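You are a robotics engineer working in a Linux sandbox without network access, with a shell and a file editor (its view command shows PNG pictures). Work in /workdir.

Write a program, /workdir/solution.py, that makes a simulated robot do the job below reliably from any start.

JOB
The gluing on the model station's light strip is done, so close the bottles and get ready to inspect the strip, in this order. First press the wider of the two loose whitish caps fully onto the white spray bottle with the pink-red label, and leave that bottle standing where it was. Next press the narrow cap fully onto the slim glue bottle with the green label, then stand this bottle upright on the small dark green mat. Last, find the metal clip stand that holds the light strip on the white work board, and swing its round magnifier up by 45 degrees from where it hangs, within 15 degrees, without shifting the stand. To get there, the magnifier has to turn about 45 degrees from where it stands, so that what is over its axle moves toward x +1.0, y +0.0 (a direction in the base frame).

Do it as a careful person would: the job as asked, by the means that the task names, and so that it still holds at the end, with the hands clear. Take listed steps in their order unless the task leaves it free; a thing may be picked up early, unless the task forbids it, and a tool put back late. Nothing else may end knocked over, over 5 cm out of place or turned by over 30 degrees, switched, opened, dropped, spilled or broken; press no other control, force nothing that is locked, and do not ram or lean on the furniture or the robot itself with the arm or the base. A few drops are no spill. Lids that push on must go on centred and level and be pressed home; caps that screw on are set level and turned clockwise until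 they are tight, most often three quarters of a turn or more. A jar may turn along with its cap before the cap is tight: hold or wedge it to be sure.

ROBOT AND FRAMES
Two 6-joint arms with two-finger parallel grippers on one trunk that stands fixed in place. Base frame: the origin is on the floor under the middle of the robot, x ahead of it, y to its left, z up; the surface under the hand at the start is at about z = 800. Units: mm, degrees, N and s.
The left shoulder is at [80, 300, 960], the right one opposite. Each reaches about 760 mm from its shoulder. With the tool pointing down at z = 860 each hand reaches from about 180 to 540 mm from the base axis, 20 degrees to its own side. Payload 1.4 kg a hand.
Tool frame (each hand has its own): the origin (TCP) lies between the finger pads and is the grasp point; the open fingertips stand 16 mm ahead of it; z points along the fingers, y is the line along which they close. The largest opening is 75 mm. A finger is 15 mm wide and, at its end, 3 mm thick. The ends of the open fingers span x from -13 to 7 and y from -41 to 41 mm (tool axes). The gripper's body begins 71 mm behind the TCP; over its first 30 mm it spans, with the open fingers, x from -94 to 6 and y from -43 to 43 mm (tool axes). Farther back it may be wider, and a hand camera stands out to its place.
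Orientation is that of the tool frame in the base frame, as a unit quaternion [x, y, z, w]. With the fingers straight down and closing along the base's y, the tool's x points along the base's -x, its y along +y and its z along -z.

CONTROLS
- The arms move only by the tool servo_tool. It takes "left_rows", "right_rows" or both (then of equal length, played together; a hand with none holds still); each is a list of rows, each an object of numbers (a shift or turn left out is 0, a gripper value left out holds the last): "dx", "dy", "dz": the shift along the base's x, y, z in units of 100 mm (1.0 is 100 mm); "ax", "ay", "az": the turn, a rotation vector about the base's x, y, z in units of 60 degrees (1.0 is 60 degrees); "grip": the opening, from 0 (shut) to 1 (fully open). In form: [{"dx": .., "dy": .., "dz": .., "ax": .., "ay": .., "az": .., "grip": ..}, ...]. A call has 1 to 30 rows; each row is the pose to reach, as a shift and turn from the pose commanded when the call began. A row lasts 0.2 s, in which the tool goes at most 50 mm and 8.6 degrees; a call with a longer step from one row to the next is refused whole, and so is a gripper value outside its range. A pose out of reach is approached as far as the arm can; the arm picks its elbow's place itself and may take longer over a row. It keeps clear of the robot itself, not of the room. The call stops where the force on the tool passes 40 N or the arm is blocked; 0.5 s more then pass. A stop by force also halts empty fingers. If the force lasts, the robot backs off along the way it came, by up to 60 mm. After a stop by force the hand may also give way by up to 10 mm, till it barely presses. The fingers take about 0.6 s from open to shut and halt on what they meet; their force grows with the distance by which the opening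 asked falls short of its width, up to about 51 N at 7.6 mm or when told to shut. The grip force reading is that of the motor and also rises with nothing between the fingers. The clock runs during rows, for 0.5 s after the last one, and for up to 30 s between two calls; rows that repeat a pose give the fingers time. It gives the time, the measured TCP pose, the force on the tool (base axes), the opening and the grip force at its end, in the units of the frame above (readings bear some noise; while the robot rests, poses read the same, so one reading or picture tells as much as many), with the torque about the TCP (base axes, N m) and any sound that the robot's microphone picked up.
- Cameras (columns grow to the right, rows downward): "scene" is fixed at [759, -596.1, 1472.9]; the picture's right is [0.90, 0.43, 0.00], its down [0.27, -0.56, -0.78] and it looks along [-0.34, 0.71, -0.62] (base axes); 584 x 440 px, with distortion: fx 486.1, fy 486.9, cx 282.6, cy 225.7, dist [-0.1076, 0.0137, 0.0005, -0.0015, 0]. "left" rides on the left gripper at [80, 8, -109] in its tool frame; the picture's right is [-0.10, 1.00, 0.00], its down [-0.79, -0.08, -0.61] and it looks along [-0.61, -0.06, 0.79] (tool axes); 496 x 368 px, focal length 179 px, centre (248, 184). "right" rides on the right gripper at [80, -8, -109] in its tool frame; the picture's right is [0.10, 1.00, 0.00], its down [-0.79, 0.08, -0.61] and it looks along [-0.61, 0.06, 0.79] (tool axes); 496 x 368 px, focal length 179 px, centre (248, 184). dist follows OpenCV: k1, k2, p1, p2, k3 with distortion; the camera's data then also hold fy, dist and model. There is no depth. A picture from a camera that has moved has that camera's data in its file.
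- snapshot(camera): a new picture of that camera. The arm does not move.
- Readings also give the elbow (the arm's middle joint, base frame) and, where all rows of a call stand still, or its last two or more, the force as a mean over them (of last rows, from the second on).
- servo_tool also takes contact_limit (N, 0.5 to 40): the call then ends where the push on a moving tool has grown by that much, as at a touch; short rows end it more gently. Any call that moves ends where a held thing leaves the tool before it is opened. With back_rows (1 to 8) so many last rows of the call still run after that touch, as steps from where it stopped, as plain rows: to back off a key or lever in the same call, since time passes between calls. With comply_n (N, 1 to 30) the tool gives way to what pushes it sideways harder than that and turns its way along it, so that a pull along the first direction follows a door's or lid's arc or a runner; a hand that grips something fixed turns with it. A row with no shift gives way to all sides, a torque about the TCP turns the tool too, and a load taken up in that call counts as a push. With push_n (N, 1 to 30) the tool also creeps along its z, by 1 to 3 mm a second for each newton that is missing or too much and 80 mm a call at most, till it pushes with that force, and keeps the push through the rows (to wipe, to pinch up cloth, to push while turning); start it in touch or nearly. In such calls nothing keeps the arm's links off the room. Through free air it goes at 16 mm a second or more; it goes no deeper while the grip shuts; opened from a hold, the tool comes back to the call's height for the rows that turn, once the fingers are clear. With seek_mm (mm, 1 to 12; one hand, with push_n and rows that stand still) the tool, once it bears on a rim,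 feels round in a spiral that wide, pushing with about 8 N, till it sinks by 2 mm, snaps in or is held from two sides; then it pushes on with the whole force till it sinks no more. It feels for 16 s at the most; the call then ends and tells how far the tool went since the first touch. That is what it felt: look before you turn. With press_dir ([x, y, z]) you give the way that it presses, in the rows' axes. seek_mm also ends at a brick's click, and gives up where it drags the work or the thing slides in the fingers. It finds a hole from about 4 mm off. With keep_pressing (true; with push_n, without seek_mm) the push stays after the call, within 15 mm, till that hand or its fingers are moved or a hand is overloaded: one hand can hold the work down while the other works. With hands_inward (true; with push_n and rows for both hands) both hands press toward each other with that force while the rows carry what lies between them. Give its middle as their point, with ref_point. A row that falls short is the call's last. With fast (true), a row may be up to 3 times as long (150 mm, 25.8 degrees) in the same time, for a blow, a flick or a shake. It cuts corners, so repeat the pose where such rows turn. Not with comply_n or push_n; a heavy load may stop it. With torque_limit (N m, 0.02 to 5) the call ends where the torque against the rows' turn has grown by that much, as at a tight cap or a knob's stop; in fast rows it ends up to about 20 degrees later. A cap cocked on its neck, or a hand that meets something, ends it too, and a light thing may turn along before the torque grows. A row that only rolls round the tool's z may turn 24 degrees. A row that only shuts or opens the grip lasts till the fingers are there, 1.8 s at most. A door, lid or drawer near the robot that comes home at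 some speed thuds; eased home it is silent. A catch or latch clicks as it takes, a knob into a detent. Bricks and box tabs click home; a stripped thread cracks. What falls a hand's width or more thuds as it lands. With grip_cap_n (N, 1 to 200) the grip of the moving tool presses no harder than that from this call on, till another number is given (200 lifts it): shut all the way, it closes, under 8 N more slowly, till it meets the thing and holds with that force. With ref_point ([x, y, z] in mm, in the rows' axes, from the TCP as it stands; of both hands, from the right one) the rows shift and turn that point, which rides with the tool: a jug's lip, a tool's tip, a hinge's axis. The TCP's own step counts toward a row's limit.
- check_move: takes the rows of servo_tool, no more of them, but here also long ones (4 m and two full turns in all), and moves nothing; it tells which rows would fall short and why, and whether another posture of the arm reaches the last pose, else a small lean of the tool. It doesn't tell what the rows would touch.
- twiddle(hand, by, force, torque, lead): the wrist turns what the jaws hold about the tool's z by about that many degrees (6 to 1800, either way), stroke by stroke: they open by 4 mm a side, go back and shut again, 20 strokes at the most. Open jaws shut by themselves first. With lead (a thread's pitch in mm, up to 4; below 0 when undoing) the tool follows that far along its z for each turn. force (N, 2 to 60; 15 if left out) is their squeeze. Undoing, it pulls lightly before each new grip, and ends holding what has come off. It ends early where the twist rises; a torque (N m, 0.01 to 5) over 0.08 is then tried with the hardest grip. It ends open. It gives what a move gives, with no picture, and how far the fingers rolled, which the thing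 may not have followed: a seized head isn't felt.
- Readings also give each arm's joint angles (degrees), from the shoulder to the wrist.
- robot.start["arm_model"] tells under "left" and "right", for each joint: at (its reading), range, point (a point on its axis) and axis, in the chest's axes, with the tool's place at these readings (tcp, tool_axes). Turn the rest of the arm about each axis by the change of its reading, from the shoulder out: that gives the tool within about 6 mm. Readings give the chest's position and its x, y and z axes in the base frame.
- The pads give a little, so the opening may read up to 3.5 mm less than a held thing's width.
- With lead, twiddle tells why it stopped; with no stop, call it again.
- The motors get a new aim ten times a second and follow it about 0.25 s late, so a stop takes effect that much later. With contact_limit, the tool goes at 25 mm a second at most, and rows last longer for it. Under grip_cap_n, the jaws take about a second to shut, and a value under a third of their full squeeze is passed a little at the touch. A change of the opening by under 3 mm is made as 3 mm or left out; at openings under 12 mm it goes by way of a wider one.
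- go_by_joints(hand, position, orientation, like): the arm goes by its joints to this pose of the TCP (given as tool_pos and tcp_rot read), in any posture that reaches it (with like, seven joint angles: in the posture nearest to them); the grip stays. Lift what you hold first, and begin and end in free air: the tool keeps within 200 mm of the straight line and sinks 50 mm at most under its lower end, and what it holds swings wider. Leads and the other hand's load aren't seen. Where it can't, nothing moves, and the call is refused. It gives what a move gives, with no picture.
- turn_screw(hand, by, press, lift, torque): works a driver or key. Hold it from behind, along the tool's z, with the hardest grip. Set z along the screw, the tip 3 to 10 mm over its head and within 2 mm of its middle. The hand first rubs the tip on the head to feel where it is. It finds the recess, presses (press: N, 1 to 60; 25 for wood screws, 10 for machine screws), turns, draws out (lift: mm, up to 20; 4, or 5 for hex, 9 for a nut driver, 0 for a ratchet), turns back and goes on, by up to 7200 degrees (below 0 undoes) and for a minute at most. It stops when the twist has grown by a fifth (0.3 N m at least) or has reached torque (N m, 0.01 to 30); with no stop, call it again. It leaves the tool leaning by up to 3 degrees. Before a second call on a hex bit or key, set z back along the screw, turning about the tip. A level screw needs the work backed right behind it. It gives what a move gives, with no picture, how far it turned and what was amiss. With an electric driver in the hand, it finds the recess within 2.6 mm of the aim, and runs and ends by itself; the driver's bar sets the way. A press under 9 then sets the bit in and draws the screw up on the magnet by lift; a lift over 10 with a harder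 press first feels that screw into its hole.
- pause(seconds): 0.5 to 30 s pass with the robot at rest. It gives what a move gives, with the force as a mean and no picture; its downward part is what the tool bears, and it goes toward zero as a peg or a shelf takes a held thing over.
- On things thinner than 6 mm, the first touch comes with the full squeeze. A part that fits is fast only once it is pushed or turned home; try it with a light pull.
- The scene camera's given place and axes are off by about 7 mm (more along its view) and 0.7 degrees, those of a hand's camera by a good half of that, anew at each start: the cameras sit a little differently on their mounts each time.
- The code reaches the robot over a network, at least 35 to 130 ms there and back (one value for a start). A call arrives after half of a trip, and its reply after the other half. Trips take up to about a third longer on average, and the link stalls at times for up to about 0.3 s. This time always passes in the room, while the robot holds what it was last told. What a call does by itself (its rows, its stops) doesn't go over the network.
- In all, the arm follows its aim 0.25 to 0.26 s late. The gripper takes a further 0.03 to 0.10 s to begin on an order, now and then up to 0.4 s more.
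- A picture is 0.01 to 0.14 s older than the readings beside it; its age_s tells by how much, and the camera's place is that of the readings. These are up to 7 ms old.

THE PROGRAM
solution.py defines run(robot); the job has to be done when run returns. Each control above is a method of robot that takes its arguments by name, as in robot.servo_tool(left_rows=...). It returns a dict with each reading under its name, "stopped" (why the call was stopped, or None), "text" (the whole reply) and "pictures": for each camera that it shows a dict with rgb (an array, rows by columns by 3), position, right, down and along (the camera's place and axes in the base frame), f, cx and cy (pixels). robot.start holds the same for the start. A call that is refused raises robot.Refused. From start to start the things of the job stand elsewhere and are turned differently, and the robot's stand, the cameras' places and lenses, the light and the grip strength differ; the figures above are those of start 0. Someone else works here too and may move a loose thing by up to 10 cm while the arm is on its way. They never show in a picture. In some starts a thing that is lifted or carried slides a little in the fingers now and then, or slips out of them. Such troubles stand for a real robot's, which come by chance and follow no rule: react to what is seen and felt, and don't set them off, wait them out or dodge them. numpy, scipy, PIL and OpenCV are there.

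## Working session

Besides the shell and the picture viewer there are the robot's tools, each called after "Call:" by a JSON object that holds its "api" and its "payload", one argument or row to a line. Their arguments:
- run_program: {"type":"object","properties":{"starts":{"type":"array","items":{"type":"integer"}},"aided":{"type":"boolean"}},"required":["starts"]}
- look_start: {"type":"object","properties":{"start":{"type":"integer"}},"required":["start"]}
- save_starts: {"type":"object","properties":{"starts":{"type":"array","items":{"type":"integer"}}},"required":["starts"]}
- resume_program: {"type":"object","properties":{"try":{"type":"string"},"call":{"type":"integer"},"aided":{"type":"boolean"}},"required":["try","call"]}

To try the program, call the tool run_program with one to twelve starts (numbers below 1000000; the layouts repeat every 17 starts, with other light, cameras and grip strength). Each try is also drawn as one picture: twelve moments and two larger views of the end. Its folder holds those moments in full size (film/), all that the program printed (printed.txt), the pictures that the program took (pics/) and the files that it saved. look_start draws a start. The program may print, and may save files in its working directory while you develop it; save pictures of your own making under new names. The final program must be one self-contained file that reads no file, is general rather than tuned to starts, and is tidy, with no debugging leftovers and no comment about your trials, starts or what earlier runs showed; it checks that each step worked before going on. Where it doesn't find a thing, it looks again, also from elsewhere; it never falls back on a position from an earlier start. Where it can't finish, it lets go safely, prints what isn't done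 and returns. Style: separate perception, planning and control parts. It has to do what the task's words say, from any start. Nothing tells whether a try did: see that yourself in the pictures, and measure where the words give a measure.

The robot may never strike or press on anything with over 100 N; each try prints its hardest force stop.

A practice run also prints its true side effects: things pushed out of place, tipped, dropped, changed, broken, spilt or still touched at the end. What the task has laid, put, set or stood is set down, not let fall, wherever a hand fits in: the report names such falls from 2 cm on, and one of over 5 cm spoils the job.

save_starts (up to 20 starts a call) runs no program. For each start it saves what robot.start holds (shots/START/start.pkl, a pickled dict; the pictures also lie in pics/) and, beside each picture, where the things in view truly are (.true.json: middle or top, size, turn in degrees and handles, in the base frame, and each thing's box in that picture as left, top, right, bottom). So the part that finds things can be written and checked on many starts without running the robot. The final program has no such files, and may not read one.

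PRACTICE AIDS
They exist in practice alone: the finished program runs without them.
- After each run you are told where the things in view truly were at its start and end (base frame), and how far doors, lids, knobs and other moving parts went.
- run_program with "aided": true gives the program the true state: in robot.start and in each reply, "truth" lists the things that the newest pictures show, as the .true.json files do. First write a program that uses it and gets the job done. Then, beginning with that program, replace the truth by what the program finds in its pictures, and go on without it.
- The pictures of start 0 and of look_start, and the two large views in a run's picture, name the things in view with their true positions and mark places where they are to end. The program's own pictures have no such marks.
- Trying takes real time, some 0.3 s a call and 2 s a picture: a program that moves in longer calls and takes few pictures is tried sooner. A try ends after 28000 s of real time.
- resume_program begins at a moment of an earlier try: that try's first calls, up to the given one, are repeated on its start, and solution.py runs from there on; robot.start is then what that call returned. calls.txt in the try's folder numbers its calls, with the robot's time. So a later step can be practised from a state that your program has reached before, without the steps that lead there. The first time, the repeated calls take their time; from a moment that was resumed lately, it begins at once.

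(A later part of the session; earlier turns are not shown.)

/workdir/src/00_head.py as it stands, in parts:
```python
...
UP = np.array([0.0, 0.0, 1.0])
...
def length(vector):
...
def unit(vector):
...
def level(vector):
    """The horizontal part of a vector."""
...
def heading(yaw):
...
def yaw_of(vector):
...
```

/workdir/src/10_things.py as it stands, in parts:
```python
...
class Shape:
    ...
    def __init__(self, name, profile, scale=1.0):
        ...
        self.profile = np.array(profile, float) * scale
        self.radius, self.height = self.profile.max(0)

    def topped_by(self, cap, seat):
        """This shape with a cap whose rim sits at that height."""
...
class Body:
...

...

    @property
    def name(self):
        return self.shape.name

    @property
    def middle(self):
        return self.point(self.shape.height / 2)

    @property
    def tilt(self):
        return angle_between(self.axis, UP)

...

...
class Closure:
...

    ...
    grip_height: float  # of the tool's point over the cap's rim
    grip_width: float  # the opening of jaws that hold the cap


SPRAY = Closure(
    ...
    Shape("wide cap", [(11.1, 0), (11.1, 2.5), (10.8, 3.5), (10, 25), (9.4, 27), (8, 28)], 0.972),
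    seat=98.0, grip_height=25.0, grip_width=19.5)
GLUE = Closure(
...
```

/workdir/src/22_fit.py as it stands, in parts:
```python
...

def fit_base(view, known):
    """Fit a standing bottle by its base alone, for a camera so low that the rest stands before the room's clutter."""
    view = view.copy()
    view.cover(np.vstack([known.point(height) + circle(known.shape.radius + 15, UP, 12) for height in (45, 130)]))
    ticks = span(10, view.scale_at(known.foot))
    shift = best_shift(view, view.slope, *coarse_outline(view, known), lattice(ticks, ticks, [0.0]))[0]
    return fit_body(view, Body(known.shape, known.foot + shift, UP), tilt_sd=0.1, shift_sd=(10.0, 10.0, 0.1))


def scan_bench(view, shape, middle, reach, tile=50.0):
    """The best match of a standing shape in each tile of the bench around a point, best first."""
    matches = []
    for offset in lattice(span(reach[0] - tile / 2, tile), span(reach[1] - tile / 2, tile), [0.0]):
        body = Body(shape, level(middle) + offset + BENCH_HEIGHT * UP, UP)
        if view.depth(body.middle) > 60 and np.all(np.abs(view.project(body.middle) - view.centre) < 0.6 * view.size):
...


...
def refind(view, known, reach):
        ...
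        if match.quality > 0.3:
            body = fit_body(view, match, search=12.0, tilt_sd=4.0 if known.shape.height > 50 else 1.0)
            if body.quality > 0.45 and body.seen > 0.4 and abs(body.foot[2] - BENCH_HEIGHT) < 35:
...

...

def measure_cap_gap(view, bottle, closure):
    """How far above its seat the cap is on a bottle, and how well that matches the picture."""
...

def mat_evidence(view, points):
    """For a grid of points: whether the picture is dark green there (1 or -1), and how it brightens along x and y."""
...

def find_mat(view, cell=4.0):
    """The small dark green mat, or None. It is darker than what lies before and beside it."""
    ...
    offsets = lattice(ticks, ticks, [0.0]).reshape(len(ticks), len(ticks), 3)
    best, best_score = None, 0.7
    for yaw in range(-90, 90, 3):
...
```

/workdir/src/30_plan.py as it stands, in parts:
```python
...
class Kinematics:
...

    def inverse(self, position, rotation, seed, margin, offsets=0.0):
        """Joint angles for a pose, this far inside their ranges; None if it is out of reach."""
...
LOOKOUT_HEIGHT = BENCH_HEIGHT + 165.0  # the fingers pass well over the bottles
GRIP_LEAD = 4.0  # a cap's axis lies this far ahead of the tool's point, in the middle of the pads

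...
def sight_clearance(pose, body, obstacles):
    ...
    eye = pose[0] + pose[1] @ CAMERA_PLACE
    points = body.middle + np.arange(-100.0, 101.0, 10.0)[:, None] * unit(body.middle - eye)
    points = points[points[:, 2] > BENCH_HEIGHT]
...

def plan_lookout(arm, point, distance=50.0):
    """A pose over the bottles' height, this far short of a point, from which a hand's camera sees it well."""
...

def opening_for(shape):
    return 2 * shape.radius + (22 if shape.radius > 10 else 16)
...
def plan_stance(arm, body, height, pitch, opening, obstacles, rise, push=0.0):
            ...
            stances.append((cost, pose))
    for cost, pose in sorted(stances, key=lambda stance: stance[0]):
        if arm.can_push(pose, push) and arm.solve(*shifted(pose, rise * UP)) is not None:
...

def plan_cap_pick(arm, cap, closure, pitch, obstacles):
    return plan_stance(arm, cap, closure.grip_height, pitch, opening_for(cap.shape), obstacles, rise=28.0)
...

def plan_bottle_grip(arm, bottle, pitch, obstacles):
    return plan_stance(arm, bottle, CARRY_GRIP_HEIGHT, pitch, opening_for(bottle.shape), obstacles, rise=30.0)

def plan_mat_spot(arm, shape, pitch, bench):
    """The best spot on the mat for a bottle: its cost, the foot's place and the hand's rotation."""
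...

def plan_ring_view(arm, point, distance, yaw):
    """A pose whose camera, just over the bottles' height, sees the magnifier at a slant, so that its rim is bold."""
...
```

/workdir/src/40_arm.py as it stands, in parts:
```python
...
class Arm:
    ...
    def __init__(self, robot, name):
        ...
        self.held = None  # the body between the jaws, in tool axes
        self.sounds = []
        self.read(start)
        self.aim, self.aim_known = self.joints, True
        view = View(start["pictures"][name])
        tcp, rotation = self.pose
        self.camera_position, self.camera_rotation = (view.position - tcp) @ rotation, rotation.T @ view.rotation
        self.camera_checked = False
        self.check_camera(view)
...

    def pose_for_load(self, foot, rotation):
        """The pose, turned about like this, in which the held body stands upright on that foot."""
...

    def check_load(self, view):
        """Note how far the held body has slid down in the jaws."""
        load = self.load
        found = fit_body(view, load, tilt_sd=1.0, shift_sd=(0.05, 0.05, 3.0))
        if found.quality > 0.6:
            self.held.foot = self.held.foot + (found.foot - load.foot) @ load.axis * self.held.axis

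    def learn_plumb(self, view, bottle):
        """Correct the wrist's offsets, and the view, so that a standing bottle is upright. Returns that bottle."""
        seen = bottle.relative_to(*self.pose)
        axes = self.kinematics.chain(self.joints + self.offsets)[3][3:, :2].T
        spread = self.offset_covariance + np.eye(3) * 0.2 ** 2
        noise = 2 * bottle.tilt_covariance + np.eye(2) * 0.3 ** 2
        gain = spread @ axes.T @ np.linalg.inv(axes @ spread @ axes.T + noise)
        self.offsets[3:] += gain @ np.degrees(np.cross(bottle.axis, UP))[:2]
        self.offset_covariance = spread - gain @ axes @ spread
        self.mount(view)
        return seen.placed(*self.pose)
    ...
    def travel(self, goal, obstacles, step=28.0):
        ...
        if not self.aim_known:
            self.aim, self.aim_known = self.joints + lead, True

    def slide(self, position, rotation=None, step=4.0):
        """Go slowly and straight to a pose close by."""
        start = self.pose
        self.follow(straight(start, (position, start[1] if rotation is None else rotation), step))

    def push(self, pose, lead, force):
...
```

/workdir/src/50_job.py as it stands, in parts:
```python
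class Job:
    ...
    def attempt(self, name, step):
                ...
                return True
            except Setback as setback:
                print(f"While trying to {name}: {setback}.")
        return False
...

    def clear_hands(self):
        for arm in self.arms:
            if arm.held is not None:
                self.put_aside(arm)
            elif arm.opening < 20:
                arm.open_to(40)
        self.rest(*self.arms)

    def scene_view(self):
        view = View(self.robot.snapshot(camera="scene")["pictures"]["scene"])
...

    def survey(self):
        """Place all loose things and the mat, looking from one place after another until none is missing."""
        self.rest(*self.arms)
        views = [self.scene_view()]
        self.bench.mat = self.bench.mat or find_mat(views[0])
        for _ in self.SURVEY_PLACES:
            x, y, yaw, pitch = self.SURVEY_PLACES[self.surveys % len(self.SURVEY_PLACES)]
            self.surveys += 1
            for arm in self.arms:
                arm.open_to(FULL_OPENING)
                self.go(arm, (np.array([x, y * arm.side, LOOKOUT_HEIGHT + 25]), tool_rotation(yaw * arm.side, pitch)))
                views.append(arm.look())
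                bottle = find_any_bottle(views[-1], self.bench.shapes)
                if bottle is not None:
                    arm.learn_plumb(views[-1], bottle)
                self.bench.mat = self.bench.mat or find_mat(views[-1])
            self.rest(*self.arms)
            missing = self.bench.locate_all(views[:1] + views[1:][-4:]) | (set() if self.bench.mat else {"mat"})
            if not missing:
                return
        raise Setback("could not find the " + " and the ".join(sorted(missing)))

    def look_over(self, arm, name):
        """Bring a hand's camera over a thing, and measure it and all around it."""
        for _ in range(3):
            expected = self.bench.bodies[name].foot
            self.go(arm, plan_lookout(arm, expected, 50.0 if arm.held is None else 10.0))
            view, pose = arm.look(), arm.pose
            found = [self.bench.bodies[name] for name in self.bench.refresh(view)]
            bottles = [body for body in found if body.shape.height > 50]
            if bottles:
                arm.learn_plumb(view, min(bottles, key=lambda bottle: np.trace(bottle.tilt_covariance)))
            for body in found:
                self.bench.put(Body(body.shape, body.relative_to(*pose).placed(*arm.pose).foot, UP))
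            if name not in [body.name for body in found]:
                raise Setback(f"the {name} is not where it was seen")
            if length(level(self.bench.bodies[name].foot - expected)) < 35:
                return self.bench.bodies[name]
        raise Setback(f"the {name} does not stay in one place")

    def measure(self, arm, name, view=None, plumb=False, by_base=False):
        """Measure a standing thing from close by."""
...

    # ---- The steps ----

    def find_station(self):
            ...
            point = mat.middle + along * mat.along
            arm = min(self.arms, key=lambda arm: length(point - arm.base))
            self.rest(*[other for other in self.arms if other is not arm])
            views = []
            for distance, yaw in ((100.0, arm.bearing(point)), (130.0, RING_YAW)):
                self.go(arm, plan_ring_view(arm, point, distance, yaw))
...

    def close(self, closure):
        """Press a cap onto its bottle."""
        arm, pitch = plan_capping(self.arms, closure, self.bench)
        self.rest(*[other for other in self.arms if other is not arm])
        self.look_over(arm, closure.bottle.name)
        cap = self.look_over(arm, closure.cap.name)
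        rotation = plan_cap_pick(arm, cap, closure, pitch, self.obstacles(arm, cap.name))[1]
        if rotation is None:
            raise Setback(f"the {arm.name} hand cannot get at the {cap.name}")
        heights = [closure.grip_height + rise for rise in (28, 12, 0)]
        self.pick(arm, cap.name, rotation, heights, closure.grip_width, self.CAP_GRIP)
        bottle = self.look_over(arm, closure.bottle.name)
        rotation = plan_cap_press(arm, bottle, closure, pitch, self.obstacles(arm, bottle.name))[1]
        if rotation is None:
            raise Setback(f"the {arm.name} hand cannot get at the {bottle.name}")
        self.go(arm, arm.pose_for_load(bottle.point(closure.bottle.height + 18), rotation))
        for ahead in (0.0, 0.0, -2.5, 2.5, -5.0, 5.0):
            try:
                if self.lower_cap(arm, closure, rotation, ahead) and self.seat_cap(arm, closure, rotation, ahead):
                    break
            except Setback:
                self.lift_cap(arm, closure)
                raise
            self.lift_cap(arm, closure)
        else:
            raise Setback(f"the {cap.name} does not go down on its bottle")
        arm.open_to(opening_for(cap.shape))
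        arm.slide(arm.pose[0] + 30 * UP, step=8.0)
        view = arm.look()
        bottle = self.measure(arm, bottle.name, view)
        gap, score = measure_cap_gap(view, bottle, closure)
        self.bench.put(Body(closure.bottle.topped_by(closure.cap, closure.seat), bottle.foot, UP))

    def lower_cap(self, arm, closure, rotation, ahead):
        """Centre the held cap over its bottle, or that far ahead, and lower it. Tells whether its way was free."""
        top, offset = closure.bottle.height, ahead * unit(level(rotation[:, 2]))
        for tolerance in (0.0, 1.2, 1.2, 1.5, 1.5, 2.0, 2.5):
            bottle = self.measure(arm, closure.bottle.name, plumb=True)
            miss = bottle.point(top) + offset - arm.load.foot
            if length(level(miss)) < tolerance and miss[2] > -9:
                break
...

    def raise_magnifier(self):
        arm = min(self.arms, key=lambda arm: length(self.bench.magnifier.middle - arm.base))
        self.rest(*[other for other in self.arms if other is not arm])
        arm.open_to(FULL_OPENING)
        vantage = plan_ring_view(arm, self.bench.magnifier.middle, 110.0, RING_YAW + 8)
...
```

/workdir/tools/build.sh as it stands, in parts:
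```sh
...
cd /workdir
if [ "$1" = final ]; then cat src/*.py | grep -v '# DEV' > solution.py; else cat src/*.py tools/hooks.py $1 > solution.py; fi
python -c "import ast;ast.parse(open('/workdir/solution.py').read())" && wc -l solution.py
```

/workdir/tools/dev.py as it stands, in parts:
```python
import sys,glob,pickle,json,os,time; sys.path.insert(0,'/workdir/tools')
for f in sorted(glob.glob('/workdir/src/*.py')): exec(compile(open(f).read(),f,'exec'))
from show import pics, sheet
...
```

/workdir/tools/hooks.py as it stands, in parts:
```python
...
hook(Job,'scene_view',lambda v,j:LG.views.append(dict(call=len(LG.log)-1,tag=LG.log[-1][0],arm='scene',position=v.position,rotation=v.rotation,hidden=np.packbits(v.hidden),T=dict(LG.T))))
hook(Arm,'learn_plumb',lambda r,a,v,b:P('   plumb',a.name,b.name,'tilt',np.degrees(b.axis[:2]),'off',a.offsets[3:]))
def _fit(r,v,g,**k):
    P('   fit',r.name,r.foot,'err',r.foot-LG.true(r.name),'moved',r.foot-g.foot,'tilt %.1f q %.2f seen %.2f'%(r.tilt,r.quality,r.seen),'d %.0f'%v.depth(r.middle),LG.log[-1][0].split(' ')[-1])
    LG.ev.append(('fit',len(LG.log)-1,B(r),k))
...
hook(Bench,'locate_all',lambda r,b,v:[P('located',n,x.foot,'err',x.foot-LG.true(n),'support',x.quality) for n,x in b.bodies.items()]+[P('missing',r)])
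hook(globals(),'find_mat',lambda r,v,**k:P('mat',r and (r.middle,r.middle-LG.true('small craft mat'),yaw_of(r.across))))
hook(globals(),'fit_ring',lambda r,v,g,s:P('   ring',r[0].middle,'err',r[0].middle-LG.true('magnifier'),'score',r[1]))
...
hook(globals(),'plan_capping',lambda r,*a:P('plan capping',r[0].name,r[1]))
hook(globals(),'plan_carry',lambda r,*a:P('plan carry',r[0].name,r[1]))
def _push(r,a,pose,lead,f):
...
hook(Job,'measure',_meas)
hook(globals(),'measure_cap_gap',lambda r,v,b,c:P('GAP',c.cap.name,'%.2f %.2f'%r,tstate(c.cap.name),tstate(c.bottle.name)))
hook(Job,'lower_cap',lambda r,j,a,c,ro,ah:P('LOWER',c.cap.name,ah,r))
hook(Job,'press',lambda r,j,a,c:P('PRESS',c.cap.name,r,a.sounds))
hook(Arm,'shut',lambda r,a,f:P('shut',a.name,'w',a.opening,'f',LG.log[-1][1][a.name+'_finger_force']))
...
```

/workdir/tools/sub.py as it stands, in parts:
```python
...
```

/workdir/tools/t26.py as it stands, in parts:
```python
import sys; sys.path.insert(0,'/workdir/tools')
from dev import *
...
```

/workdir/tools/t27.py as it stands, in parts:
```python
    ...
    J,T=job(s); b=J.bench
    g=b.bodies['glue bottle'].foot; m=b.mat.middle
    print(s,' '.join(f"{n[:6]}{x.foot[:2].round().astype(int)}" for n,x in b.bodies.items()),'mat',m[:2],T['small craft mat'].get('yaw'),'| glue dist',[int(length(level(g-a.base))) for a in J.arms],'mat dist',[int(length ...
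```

```bash
cd /workdir && cp -r src /tmp/src_023 && cd tools && cat > /tmp/p1.py <<'E'
import sys; sys.path.insert(0,'/workdir/tools')
from sub import sub
import re
def cut(p,a,b,new=''):
    p='/workdir/src/'+p; s=open(p).read(); i=s.index(a); j=s.index(b,i) if b else len(s); open(p,'w').write(s[:i]+new+s[j:])

# ---- things
sub('10_things.py',
'''    grip_width: float  # the opening of jaws that hold the cap
''','''    grip_width: float  # the opening of jaws that hold the cap
    ledges: tuple = ()  # heights of flat tops on which a cap that is off centre comes to rest
''',
'seat=98.0, grip_height=25.0, grip_width=19.5)','seat=98.0, grip_height=25.0, grip_width=19.5, ledges=(104.3, 122.0))')

# ---- perception
cut('22_fit.py','def fit_base(','def scan_bench(','''def fit_base(view, known):
    """Fit a standing bottle by its lower part, for a camera so low that the rest stands before the room's clutter."""
    view = view.copy()
    view.cover(np.vstack([known.point(height) + circle(known.shape.radius + 15, UP, 12) for height in (60, 130)]))
    return fit_body(view, known, search=12.0, tilt_sd=0.5)


def fit_held(view, held):
    """Fit a cap between the jaws, where it can only move in the pads' plane, to a view in tool axes; or None."""
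    fits = (fit_body(view, held, search, tilt_sd=(0.5, 8.0, 0.5), shift_sd=(4.0, 0.3, 4.0)) for search in (0.0, 10.0))
    return next((fit for fit in fits if fit.quality > 0.58), None)


''')
cut('22_fit.py','def measure_cap_gap(','def mat_evidence(')
sub('22_fit.py','def find_mat(view, cell=4.0):','def find_mat(view, least_score, cell=4.0):','best, best_score = None, 0.7','best, best_score = None, least_score')

# ---- planning
sub('30_plan.py',
'''    def inverse(self, position''','''    def slack(self, joints):
        """How much farther the arm could stretch."""
        shoulder, elbow, wrist = self.chain(joints)[2][1:4]
        return length(elbow - shoulder) + length(wrist - elbow) - length(wrist - shoulder)

    def inverse(self, position''',
'np.arange(-100.0, 101.0, 10.0)','np.arange(-150.0, 101.0, 10.0)')
cut('30_plan.py','def plan_lookout(','def opening_for(','''def plan_lookout(arm, point, distance=50.0, body=None, obstacles=None):
    """A pose over the bottles' height, short of a point, from which the camera sees it and the body there well."""
    options = []
    for swerve, back, pitch in lattice(span(60, 20), [0, 40, 80, 120, 160], [30, 35, 40]):
        yaw = arm.bearing(point) + swerve
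        pose = level(point) - (distance + back) * heading(yaw) + LOOKOUT_HEIGHT * UP, tool_rotation(yaw, pitch)
        hidden = 0.0 if body is None else max(6 - sight_clearance(pose, body, obstacles), 0)
        options.append((0.4 * abs(swerve) + 0.15 * back + 0.1 * pitch + 3 * hidden, pose))
    for _, pose in sorted(options, key=lambda option: option[0]):
        if arm.solve(*pose, margin=5.0) is not None:
            return pose
    raise Setback(f"the {arm.name} hand cannot get a view")


''')
cut('30_plan.py','    for cost, pose in sorted(stances','def plan_cap_pick(','''    best = np.inf, None
    for cost, pose in sorted(stances, key=lambda stance: stance[0]):
        raised = arm.solve(*shifted(pose, rise * UP)) if cost < best[0] else None
        if raised is not None and arm.can_push(pose, push):
            slack = arm.kinematics.slack(raised)
            cost += 0.02 * max(length(level(pose[0] - arm.base)) - 450, 0) + 2 * max(EASY_SLACK - slack, 0)
            if slack > LEAST_SLACK and cost < best[0]:
                best = cost, pose[1]
    return best


''')
sub('30_plan.py','GRIP_LEAD = 4.0','EASY_SLACK, LEAST_SLACK = 25.0, 6.0  # an arm that is nearly stretched out cannot make fine corrections\nGRIP_LEAD = 4.0')
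cut('30_plan.py','def plan_mat_spot(','def plan_ring_view(','''def mat_spots(mat):
    """Places on the mat, each with a cost for lying off its middle."""
    return [(0.3 * abs(along) + 0.5 * abs(across), mat.middle + along * mat.along + across * mat.across)
            for along, across in lattice(span(40, 20), [-24, -12, 0])]


def relay_spots(bottle, taker, bench):
    """Free places on the bare bench where the taker has a bottle in easy reach, each with a cost for the way there."""
    others = np.array([body.foot for body in bench.bodies.values() if body.name != bottle.name])
    feet = bottle.foot + lattice(span(210, 30), span(210, 30), [0.0])
    return [(0.2 * length(foot - bottle.foot), foot) for foot in feet
            if length(level(foot - taker.base)) < EASY_REACH and foot[0] > BENCH_MIDDLE[0] - 100
            and (foot - bench.mat.middle) @ bench.mat.across < -MAT_SIZE[1] / 2 - 70
            and np.linalg.norm(level(others - foot), axis=1).min() > 100]


def plan_spot(arm, shape, pitch, spots, obstacles):
    """The best of these spots for a bottle: its cost, the foot's place and the hand's rotation."""
    best = np.inf, None, None
    for spot_cost, foot in sorted(spots, key=lambda spot: spot[0])[:20]:
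        if spot_cost < best[0]:
            cost, rotation = plan_bottle_grip(arm, Body(shape, foot, UP), pitch, obstacles)
            best = min(best, (cost + spot_cost, foot, rotation), key=lambda spot: spot[0])
    return best


def plan_carry(arms, bottle, spots, obstacles):
    """The cost, the arm and the pitch that suit both a bottle and one of these spots best."""
    best = np.inf, None, None
    for pitch in (45, 50, 40, 55):
        for arm in arms:
            cost = abs(pitch - 45) + plan_bottle_grip(arm, bottle, pitch, obstacles)[0]
            if cost < best[0]:
                cost += plan_spot(arm, bottle.shape, pitch, spots, obstacles)[0]
                best = min(best, (cost, arm, pitch), key=lambda option: option[0])
    return best


''')
sub('30_plan.py','GRIP_LEAD = 4.0','EASY_REACH = 570.0\nGRIP_LEAD = 4.0')
E
python /tmp/p1.py && cat > t15.py <<'E'
from t27 import *
for s in range(17):
    t=time.time(); J,T=job(s); b=J.bench
    o=f'{s:2d} '
    for c in (SPRAY,GLUE):
        a,p=plan_capping(J.arms,c,b); cap=b.bodies[c.cap.name]; bo=b.bodies[c.bottle.name]
        c1,r1=plan_cap_pick(a,cap,c,p,b.obstacles(cap.name)); c2,r2=plan_cap_press(a,bo,c,p,b.obstacles(cap.name,bo.name))
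        lo=plan_lookout(a,cap.foot,50,cap,b.obstacles(cap.name))
        o+='| %s %d lo %.0f pick %.0f sw %.0f press %.0f sw %.0f'%(a.name[0],p,yaw_of(lo[1][:,2])-a.bearing(cap.foot),c1,yaw_of(r1[:,2])-a.bearing(cap.foot),c2,yaw_of(r2[:,2])-a.bearing(bo.foot))
        b.take(cap.name); b.put(Body(c.bottle.topped_by(c.cap,c.seat),bo.foot,UP))
    bo=b.bodies['glue bottle']; ob=b.obstacles(bo.name)
    def rep(spots):
        c,a,p=plan_carry(J.arms,bo,spots,ob)
        if a is None: return c,'| none',None
        c1,r1=plan_bottle_grip(a,bo,p,ob); c2,f,r2=plan_spot(a,bo.shape,p,spots,ob)
        sl=[a.kinematics.slack(a.solve(*grip_pose(x,48,r))) for x,r in((bo.foot,r1),(f,r2))]
        return c,'| %.0f %s %d grip %.0f spot %.0f %s slack %.0f %.0f'%(c,a.name[0],p,c1,c2,(f-b.mat.middle)[:2],*sl),f
    c,x,f=rep(mat_spots(b.mat)); o+=x
    if c>40:
        taker=min(J.arms,key=lambda a:length(b.mat.middle-a.base)); c,x,f=rep(relay_spots(bo,taker,b)); o+='\n      relay'+x
        if f is not None: bo=Body(bo.shape,f,UP); o+=rep(mat_spots(b.mat))[1]
    print(o,'%.1fs'%(time.time()-t))
E
python t15.py
```

```text
 0 | r 30 lo 0 pick 1 sw 0 press 0 sw 0| l 30 lo 0 pick 0 sw 0 press 0 sw -0| 14 r 50 grip 5 spot 4 [0. 0.] slack 91 33 3.0s
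 1 | r 30 lo 0 pick 0 sw 0 press 0 sw -0| l 30 lo -0 pick 0 sw -0 press 0 sw 0| 4 l 45 grip 0 spot 4 [0. 0.] slack 226 38 1.4s
 2 | r 30 lo -0 pick 0 sw -0 press 0 sw 0| l 30 lo 0 pick 22 sw 48 press 0 sw 0| 4 r 45 grip 3 spot 1 [0. 0.] slack 90 142 1.0s
 3 | r 30 lo 0 pick 0 sw 0 press 0 sw 0| l 30 lo 0 pick 0 sw 0 press 2 sw 0| 12 r 50 grip 4 spot 3 [0. 0.] slack 32 68 3.5s
 4 | r 30 lo 0 pick 0 sw 0 press 0 sw 0| l 30 lo 0 pick 5 sw -24 press 1 sw 0| 11 r 45 grip 8 spot 3 [0. 0.] slack 66 49 2.8s
 5 | r 30 lo 0 pick 0 sw 0 press 1 sw 0| l 30 lo 0 pick 0 sw 0 press 6 sw 24| 4 r 45 grip 1 spot 3 [0. 0.] slack 172 79 1.1s
 6 | r 30 lo 0 pick 5 sw 24 press 0 sw 0| l 30 lo -0 pick 0 sw -0 press 0 sw -0| 11 r 50 grip 4 spot 2 [0. 0.] slack 33 116 2.6s
 7 | l 35 lo 0 pick 3 sw -0 press 1 sw 0| l 30 lo 0 pick 7 sw -36 press 0 sw 0| 12 r 50 grip 3 spot 4 [0. 0.] slack 77 33 3.2s
 8 | r 30 lo -0 pick 10 sw 48 press 0 sw 0| l 30 lo 0 pick 0 sw 0 press 0 sw 0| 2 r 45 grip 1 spot 2 [0. 0.] slack 181 124 0.8s
 9 | r 30 lo 0 pick 0 sw 0 press 0 sw 0| l 25 lo -40 pick 34 sw 0 press 0 sw 0| 6 r 45 grip 3 spot 3 [0. 0.] slack 72 79 1.6s
10 | r 30 lo -0 pick 0 sw -0 press 1 sw 0| l 30 lo 0 pick 17 sw 84 press 0 sw 0| 5 r 45 grip 3 spot 2 [0. 0.] slack 73 124 1.0s
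11 | r 30 lo 0 pick 0 sw 0 press 0 sw 0| l 30 lo 0 pick 0 sw 0 press 0 sw 0| 5 r 45 grip 2 spot 4 [0. 0.] slack 132 34 2.6s
12 | r 30 lo 0 pick 20 sw -24 press 0 sw 0| l 30 lo 0 pick 7 sw -36 press 0 sw 0| 3 l 45 grip 0 spot 3 [0. 0.] slack 359 79 1.0s
13 | r 30 lo 0 pick 0 sw 0 press 1 sw 0| l 30 lo 0 pick 32 sw 72 press 0 sw -0| 4 l 45 grip 0 spot 4 [0. 0.] slack 270 38 1.3s
14 | r 30 lo 0 pick 0 sw 0 press 0 sw -0| l 30 lo 0 pick 19 sw -36 press 0 sw 0| 6 r 45 grip 1 spot 5 [0. 0.] slack 150 93 2.0s
15 | r 30 lo 0 pick 0 sw 0 press 0 sw -0| l 30 lo 0 pick 14 sw -72 press 0 sw 0| 7 r 45 grip 3 spot 4 [0. 0.] slack 67 34 2.5s
16 | r 30 lo 0 pick 0 sw 0 press 0 sw -0| l 30 lo 0 pick 0 sw 0 press 1 sw 0| 18 r 55 grip 5 spot 3 [0. 0.] slack 30 87 3.4s
```

```bash
cd /workdir && cat > /tmp/p2.py <<'E'
import sys; sys.path.insert(0,'/workdir/tools')
from sub import sub
def cut(p,a,b,new=''):
    p='/workdir/src/'+p; s=open(p).read(); i=s.index(a); j=s.index(b,i) if b else len(s); open(p,'w').write(s[:i]+new+s[j:])
sub('40_arm.py',
'''        self.sounds = []
''','''        self.held_width = 0.0
        self.sounds = []
''',
'''        self.aim, self.aim_known = self.joints, True
        view =''','''        self.aim, self.aim_known = self.joints, True
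        self.entry = self.aim  # the aim with which the last travel ended
        view =''',
'''    def pose_for_load(''','''    @property
    def eye(self):
        tcp, rotation = self.pose
        return tcp + rotation @ self.camera_position

    @property
    def load_lost(self):
        return self.held is not None and self.opening < self.held_width - 3.5

    def pose_for_load(''',
'''        tcp, rotation = self.pose
        view.position, view.rotation = tcp + rotation @ self.camera_position, rotation @ self.camera_rotation
''','''        view.position, view.rotation = self.eye, self.pose[1] @ self.camera_rotation
''',
'def learn_plumb(self, view, bottle):','def learn_plumb(self, view, bottle, doubt=0.3):',
'np.eye(2) * 0.3 ** 2','np.eye(2) * doubt ** 2',
'''            self.aim, self.aim_known = self.joints + lead, True
''','''            self.aim, self.aim_known = self.joints + lead, True
        self.entry = self.aim

    def back_out(self):
        """Go back to where the last travel ended."""
        self.play(list(np.linspace(self.aim, self.entry, 7)[1:]))
''')
cut('40_arm.py','    def check_load(','    def learn_plumb(','''    def check_load(self, view):
        """Make sure that the load is still there. Note where a cap sits when first seen, and whenever it has slid."""
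        if self.load_lost:
            raise Setback(f"the {self.held.name} has slipped out of the jaws")
        local, held = view.copy(), self.held
        local.position, local.rotation = self.camera_position, self.camera_rotation
        found = None if held.shape.is_bottle else fit_held(local, held)
        if found is None:
            return
        shift, clear = found.middle - held.middle, found.quality > 0.7
        across_sight = length(np.cross(shift, unit(held.middle - self.camera_position)))
        if clear and not held.quality and across_sight < 1.0:
            self.held = Body(held.shape, held.foot + shift, held.axis, found.quality)
        elif across_sight >= 1.0 or clear and (length(shift) > 4.5 or angle_between(found.axis, held.axis) > 8):
            self.held = found

''')
sub('10_things.py','''        self.radius, self.height = self.profile.max(0)
''','''        self.radius, self.height = self.profile.max(0)
        self.is_bottle = self.height > 50
''')
import re
for f in ('22_fit.py','50_job.py'):
    p='/workdir/src/'+f; s=open(p).read(); s=s.replace('.height > 50','.is_bottle'); open(p,'w').write(s)

J='50_job.py'
sub(J,'''            except Setback as setback:
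''','''            except (Setback, ValueError) as setback:
''')
cut(J,'    def clear_hands(','    def scene_view(','''    def clear_hands(self):
        for arm in self.arms:
            if arm.held is not None:
                self.put_aside(arm)
        self.rest(*self.arms)

''')
cut(J,'    def survey(','    def measure(','''    def survey(self):
        """Place all loose things and the mat, looking from one place after another while any is missing."""
        self.rest(*self.arms)
        views = [self.scene_view()]
        self.bench.mat = self.bench.mat or find_mat(views[0], 1.0)
        for _ in self.SURVEY_PLACES:
            x, y, yaw, pitch = self.SURVEY_PLACES[self.surveys % len(self.SURVEY_PLACES)]
            self.surveys += 1
            for arm in self.arms:
                arm.open_to(FULL_OPENING)
                self.go(arm, (np.array([x, y * arm.side, LOOKOUT_HEIGHT + 25]), tool_rotation(yaw * arm.side, pitch)))
                views.append(arm.look())
                bottle = find_any_bottle(views[-1], self.bench.shapes)
                if bottle is not None:
                    arm.learn_plumb(views[-1], bottle, doubt=1.2)
                self.bench.mat = self.bench.mat or find_mat(views[-1], 1.1)
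            self.rest(*self.arms)
            if not self.bench.locate_all(views[:1] + views[1:][-4:]) and self.bench.mat:
                return
        self.bench.mat = self.bench.mat or find_mat(self.scene_view(), 0.7)
        unseen = [shape.name for shape in self.bench.shapes if shape.name not in self.bench.bodies]
        if unseen or not self.bench.mat:
            raise Setback("could not find the " + " and the ".join(unseen or ["mat"]))

    def look_over(self, arm, name):
        """Bring a hand's camera over a thing, and measure it and all around it."""
        for _ in range(3):
            expected, distance = self.bench.bodies[name], 50.0 if arm.held is None else 10.0
            self.go(arm, plan_lookout(arm, expected.foot, distance, expected, self.bench.obstacles(name)))
            view, pose = arm.look(), arm.pose
            found = [self.bench.bodies[name] for name in self.bench.refresh(view)]
            bottles = [body for body in found if body.shape.is_bottle]
            if bottles:
                arm.learn_plumb(view, min(bottles, key=lambda bottle: np.trace(bottle.tilt_covariance)))
            for body in found:
                self.bench.put(Body(body.shape, body.relative_to(*pose).placed(*arm.pose).foot, UP))
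            if name not in [body.name for body in found]:
                raise Setback(f"the {name} is not where it was seen")
            if length(level(self.bench.bodies[name].foot - expected.foot)) < 35:
                return self.bench.bodies[name]
        raise Setback(f"the {name} does not stay in one place")

''')
cut(J,'    def measure(','    # ---- The steps ----','''    def measure(self, arm, name, plumb=False, by_base=False):
        """Measure a standing thing from close by."""
        view, known = arm.look(), self.bench.bodies[name]
        self.bench.cover_others(view, name)
        if by_base:
            body = fit_base(view, known)
        else:
            body = fit_body(view, known, search=12.0, tilt_sd=2.0 if known.shape.is_bottle else 0.5)
        if body.quality < (0.25 if by_base else 0.4) or body.seen < 0.2 or length(body.foot - known.foot) > 25:
            raise Setback(f"the {name} is not where it was")
        if plumb:
            body = arm.learn_plumb(view, body)
        self.bench.put(Body(body.shape, body.foot, UP))
        return body

    # ---- Picking up and setting down ----

    def pick(self, arm, name, rotation, heights, width, force):
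        """Come down on a thing by these heights of the tool over its foot, grip it and lift it."""
        body = self.bench.bodies[name]
        arm.open_to(opening_for(body.shape))
        self.go(arm, grip_pose(body.foot, heights[0], rotation))
        try:
            body = self.straddle(arm, name, rotation, heights)
            arm.shut(force)
            if abs(arm.opening - width) > 3.5:
                raise Setback(f"the jaws did not close on the {name}")
        except Setback:
            arm.open_to(opening_for(body.shape))
            arm.back_out()
            raise
        seen = Body(body.shape, body.foot, UP).relative_to(*arm.pose)
        arm.held, arm.held_width = Body(body.shape, seen.foot * [1, 0, 1], unit(seen.axis * [1, 0, 1])), arm.opening
        self.bench.take(name)
        self.taken_at = arm.pose
        arm.slide(arm.pose[0] + 20 * UP)
        arm.look()

    def straddle(self, arm, name, rotation, heights):
        """Lower the open jaws round a thing, measuring it at each height. Returns it as last measured."""
        by_base = self.bench.bodies[name].shape.is_bottle
        for height in heights[1:]:
            arm.slide(*grip_pose(self.measure(arm, name, by_base=by_base).foot, height, rotation))
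        for tolerance in (1.5, 1.5, 2.0, 2.0, 3.0, 3.0):
            body = self.measure(arm, name, by_base=by_base)
            position = grip_pose(body.foot, heights[-1], rotation)[0]
            if length((position - arm.pose[0]) * [1, 1, 0.7]) < tolerance * (1.5 if by_base else 1.0):
                return body
            arm.slide(position, rotation, step=1.0)
        raise Setback(f"the jaws do not get round the {name}")

    def set_down(self, arm, surface):
        """Lower the held thing until the surface bears it, and let it go."""
        (position, rotation), stalls = arm.pose, 0
        while stalls < 2:
            if arm.load_lost or arm.load.foot[2] < surface - 25:
                raise Setback(f"nothing bears the {arm.held.name}")
            height = arm.pose[0][2]
            position = position - 3 * UP
            arm.slide(position, rotation, step=1.5)
            at_rest = height - arm.pose[0][2] < 1.2 and arm.load.foot[2] < surface + 14
            stalls = stalls + 1 if at_rest or arm.pose[0][2] - position[2] > 12 else 0
        arm.slide(arm.pose[0] - 1.5 * UP)
        self.bench.put(Body(arm.held.shape, arm.load.foot, UP))
        self.let_go(arm)

    def let_go(self, arm):
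        arm.open_to(opening_for(arm.held.shape))
        arm.slide(arm.pose[0] + 30 * UP, step=8.0)

    def put_aside(self, arm):
        """Put the held thing back where it was taken, unless it has slipped out."""
        arm.play([arm.aim] * 2)
        if arm.load_lost:
            self.bench.put(Body(arm.held.shape, level(arm.load.foot) + BENCH_HEIGHT * UP, UP))
            self.let_go(arm)
        else:
            self.go(arm, shifted(self.taken_at, 20 * UP))
            self.set_down(arm, arm.held.placed(*self.taken_at).foot[2])

''')
cut(J,'    def close(','    def raise_magnifier(','''    def close(self, closure):
        """Press a cap onto its bottle, and see that the bottle still stands."""
        name = closure.bottle.name
        if closure.cap.name in self.bench.bodies:
            arm, pitch = plan_capping(self.arms, closure, self.bench)
            self.make_room_for(arm)
            self.look_over(arm, name)
            self.fetch_cap(arm, closure, pitch)
            self.fit_cap(arm, closure, pitch)
            self.bench.put(Body(closure.bottle.topped_by(closure.cap, closure.seat), self.bench.bodies[name].foot, UP))
            self.let_go(arm)
            self.measure(arm, name)
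        else:
            self.look_over(self.nearest_arm(self.bench.bodies[name].foot), name)

    def fetch_cap(self, arm, closure, pitch):
        cap = self.look_over(arm, closure.cap.name)
        rotation = plan_cap_pick(arm, cap, closure, pitch, self.obstacles(arm, cap.name))[1]
        if rotation is None:
            raise Setback(f"the {arm.name} hand cannot get at the {cap.name}")
        heights = [closure.grip_height + rise for rise in (28, 12, 0)]
        self.pick(arm, cap.name, rotation, heights, closure.grip_width, self.CAP_GRIP)

    def fit_cap(self, arm, closure, pitch):
        """Bring the held cap down on its bottle until it snaps home, correcting the aim by where it lands."""
        bottle = self.look_over(arm, closure.bottle.name)
        rotation = plan_cap_press(arm, bottle, closure, pitch, self.obstacles(arm, bottle.name))[1]
        if rotation is None:
            raise Setback(f"the {arm.name} hand cannot get at the {bottle.name}")
        self.go(arm, arm.pose_for_load(bottle.point(closure.bottle.height + 18), rotation))
        error = np.zeros(3)
        for ahead in (0.0, 0.0, 0.0, -2.5, 2.5, -5.0, 5.0):
            offset = error + ahead * unit(level(rotation[:, 2]))
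            try:
                foot = self.centre_cap(arm, closure, rotation, offset)
                if self.lower_cap(arm, closure, rotation, foot) and self.seat_cap(arm, closure, rotation, foot):
                    return
                error = error + ledge_error(arm, closure, foot)
            except Setback:
                self.lift_cap(arm, closure)
                raise
            self.lift_cap(arm, closure)
        raise Setback(f"the {closure.cap.name} does not go down on its bottle")

    def centre_cap(self, arm, closure, rotation, offset):
        """Bring the held cap just over its bottle, taken to stand off by this offset. Returns the bottle's foot."""
        top = closure.bottle.height
        for tolerance in (0.0, 1.2, 1.2, 1.5, 1.5, 2.0, 2.5):
            bottle = self.measure(arm, closure.bottle.name, plumb=True)
            foot = bottle.point(top) + offset - top * UP
            miss = foot + top * UP - arm.load.foot
            if length(level(miss)) < tolerance and miss[2] > -9:
                return foot
            arm.slide(*arm.pose_for_load(foot + (top + (5 if tolerance else 9)) * UP, rotation), step=2.0)
        raise Setback(f"the {closure.cap.name} does not come to rest over its bottle")

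    def lower_cap(self, arm, closure, rotation, foot):
        """Lower the centred cap to just over its seat. Tells whether its way was free."""
        top = closure.bottle.height
        for height in np.linspace(top - 1, closure.seat + 7, 1 + round((top - closure.seat - 8) / 4)):
            pose = arm.pose_for_load(foot + height * UP, rotation)
            arm.slide(*pose, step=2.0)
            if arm.pose[0][2] - pose[0][2] > 5.5 or length(arm.pose[0] - pose[0]) > 7.5:
                return False
        return True

    def lift_cap(self, arm, closure):
        """Take the held cap straight up, clear of its bottle."""
        clear = self.bench.bodies[closure.bottle.name].point(closure.bottle.height + 16)
        arm.slide(arm.pose[0] + max(clear[2] - arm.load.foot[2], 0) * UP)

    def seat_cap(self, arm, closure, rotation, foot):
        """Press the lowered cap home; while its rim catches on the neck, raise it a little and try close by."""
        forward = yaw_of(rotation[:, 2])
        for nudge in (0.0 * UP, *(1.5 * heading(forward + direction) for direction in (180, 60, -60))):
            if self.press(arm, foot + closure.seat * UP):
                return True
            foot = foot + ledge_error(arm, closure, foot)
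            for height in (11, 7):
                arm.slide(*arm.pose_for_load(foot + nudge + (closure.seat + height) * UP, rotation), step=2.0)
        return self.press(arm, foot + closure.seat * UP)

    def press(self, arm, seat):
        """Press ever harder while the cap is down at its seat, then ease off. Tells whether it went home."""
        start, rotation = arm.pose
        lead = np.clip(arm.aim - arm.joints, -arm.FRICTION_LAG, arm.FRICTION_LAG)
        arm.sounds.clear()
        for force in np.arange(2.0, PRESS_LIMIT + 1, 2.0):
            snapped = arm.sounds[-1:] == ["snap"]
            arm.push((level(start) + arm.pose[0][2] * UP, rotation), lead, force)
            gap = arm.load.foot[2] - seat[2]
            if snapped or gap > (8.0 if force < 6 else 4.5) or length(level(arm.pose[0] - start)) > 9:
                break
        bottomed = force == PRESS_LIMIT and abs(gap) < 1.5
        for force in np.arange(force - 4, 0, -4):
            arm.push((level(start) + arm.pose[0][2] * UP, rotation), 0.0, force)
        arm.push(arm.pose, 0.0, 0.0)
        return arm.sounds[-1:] == ["snap"] or bottomed

    def stand_on_mat(self):
        """Carry the glue bottle to the mat, by way of a place between the hands if no hand reaches both well."""
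        name, bench = GLUE.bottle.name, self.bench
        if bench.mat.margin(bench.bodies[name].foot) < 25:
            cost, arm, pitch = plan_carry(self.arms, bench.bodies[name], mat_spots(bench.mat), bench.obstacles(name))
            taker = min(self.arms, key=lambda arm: length(bench.mat.middle - arm.base))
            if cost > 40 and length(level(bench.bodies[name].foot - taker.base)) > EASY_REACH + 30:
                self.carry(name, lambda: relay_spots(bench.bodies[name], taker, bench))
            self.carry(name, lambda: mat_spots(bench.mat))
        arm = self.nearest_arm(bench.mat.middle)
        bottle = self.look_over(arm, name)
        bench.mat = find_mat(arm.look(), 1.1) or bench.mat
        if bench.mat.margin(bottle.foot) < bottle.shape.radius:
            raise Setback(f"the {name} does not stand wholly on the mat")

    def carry(self, name, spots):
        """Stand a bottle on the best of the spots that this function gives."""
        _, arm, pitch = plan_carry(self.arms, self.bench.bodies[name], spots(), self.bench.obstacles(name))
        if arm is None:
            raise Setback(f"no hand can carry the {name}")
        self.make_room_for(arm)
        if length(level(self.bench.mat.middle - arm.base)) < 690:
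            self.go(arm, plan_lookout(arm, self.bench.mat.middle))
            self.bench.mat = find_mat(arm.look(), 1.1) or self.bench.mat
        bottle, obstacles = self.look_over(arm, name), self.obstacles(arm, name)
        rotation = plan_bottle_grip(arm, bottle, pitch, obstacles)[1]
        _, foot, final_rotation = plan_spot(arm, bottle.shape, pitch, spots(), obstacles)
        if rotation is None or foot is None:
            raise Setback(f"the {arm.name} hand cannot carry the {name}")
        heights = [CARRY_GRIP_HEIGHT + rise for rise in (30, 0)]
        self.pick(arm, name, rotation, heights, 2 * bottle.shape.radius - 1, self.BOTTLE_GRIP)
        self.go(arm, arm.pose_for_load(foot + 22 * UP, final_rotation))
        arm.look()
        self.set_down(arm, foot[2])

''')
sub(J,'''    def clear_hands(self):''','''    def make_room_for(self, arm):
        self.rest(*[other for other in self.arms if other is not arm])

    def nearest_arm(self, point):
        """The arm that is nearest to a point, once the other is out of its way."""
        arm = min(self.arms, key=lambda arm: length(point - arm.base))
        self.make_room_for(arm)
        return arm

    def clear_hands(self):''',
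'''            arm = min(self.arms, key=lambda arm: length(point - arm.base))
            self.rest(*[other for other in self.arms if other is not arm])
            views = []
''','''            arm, views = self.nearest_arm(point), []
''',
'''        arm = min(self.arms, key=lambda arm: length(self.bench.magnifier.middle - arm.base))
        self.rest(*[other for other in self.arms if other is not arm])
''','''        arm = self.nearest_arm(self.bench.magnifier.middle)
''')
sub('30_plan.py','def plan_bottle_grip(','''def ledge_error(arm, closure, foot):
    """How far a bottle stands from this foot along the line of sight, by the ledge on which the held cap rests."""
    rim = arm.load.foot
    excess = min((rim[2] - foot[2] - ledge for ledge in closure.ledges), key=abs, default=0.0)
    sight = rim - arm.eye
    return 0.85 * np.clip(excess, -4.0, 6.0) * sight / sight[2] if abs(excess) < 8 else np.zeros(3)


def plan_bottle_grip(''')
E
python /tmp/p2.py && python - <<'E'
import sys; sys.path.insert(0,'/workdir/tools')
from sub import sub
sub('tools/hooks.py',"hook(globals(),'measure_cap_gap',lambda r,v,b,c:P('GAP',c.cap.name,'%.2f %.2f'%r,tstate(c.cap.name),tstate(c.bottle.name)))\n","hook(globals(),'ledge_error',lambda r,a,c,f:P('LEDGE',r,a.load.foot-f))\n",
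"hook(Job,'press',lambda r,j,a,c:P('PRESS',c.cap.name,r,a.sounds))","hook(Job,'press',lambda r,j,a,c:P('PRESS',a.held.name,r,a.sounds,a.load.foot-c))",
"P('plan carry',r[0].name,r[1])","P('plan carry',r[0],r[1] and r[1].name,r[2])",
"lambda r,a,v,b:P('   plumb'","lambda r,a,v,b,**k:P('   plumb'",
"lambda r,v,**k:P('mat',r and (","lambda r,v,*a,**k:P('mat',r and (round(float(r.score),2),",
"def _fit(r,v,g,**k):\n","def _fit(r,v,g,*a,**k):\n    if length(g.foot)<200: return P('   inhand',r.name,'moved',r.middle-g.middle,'turn %.0f q %.2f'%(angle_between(r.axis,g.axis),r.quality))\n",
"P('LOWER',c.cap.name,ah,r)","P('LOWER',c.cap.name,r)")
E
bash tools/build.sh; sed -n '/def stand_on_mat/,/def carry/p' src/50_job.py
```

```text
1724 solution.py
    def stand_on_mat(self):
        """Carry the glue bottle to the mat, by way of a place between the hands if no hand reaches both well."""
        name, bench = GLUE.bottle.name, self.bench
        if bench.mat.margin(bench.bodies[name].foot) < 25:
            cost, arm, pitch = plan_carry(self.arms, bench.bodies[name], mat_spots(bench.mat), bench.obstacles(name))
            taker = min(self.arms, key=lambda arm: length(bench.mat.middle - arm.base))
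            if cost > 40 and length(level(bench.bodies[name].foot - taker.base)) > EASY_REACH + 30:
                self.carry(name, lambda: relay_spots(bench.bodies[name], taker, bench))
            self.carry(name, lambda: mat_spots(bench.mat))
        arm = self.nearest_arm(bench.mat.middle)
        bottle = self.look_over(arm, name)
        bench.mat = find_mat(arm.look(), 1.1) or bench.mat
        if bench.mat.margin(bottle.foot) < bottle.shape.radius:
            raise Setback(f"the {name} does not stand wholly on the mat")

    def carry(self, name, spots):
```

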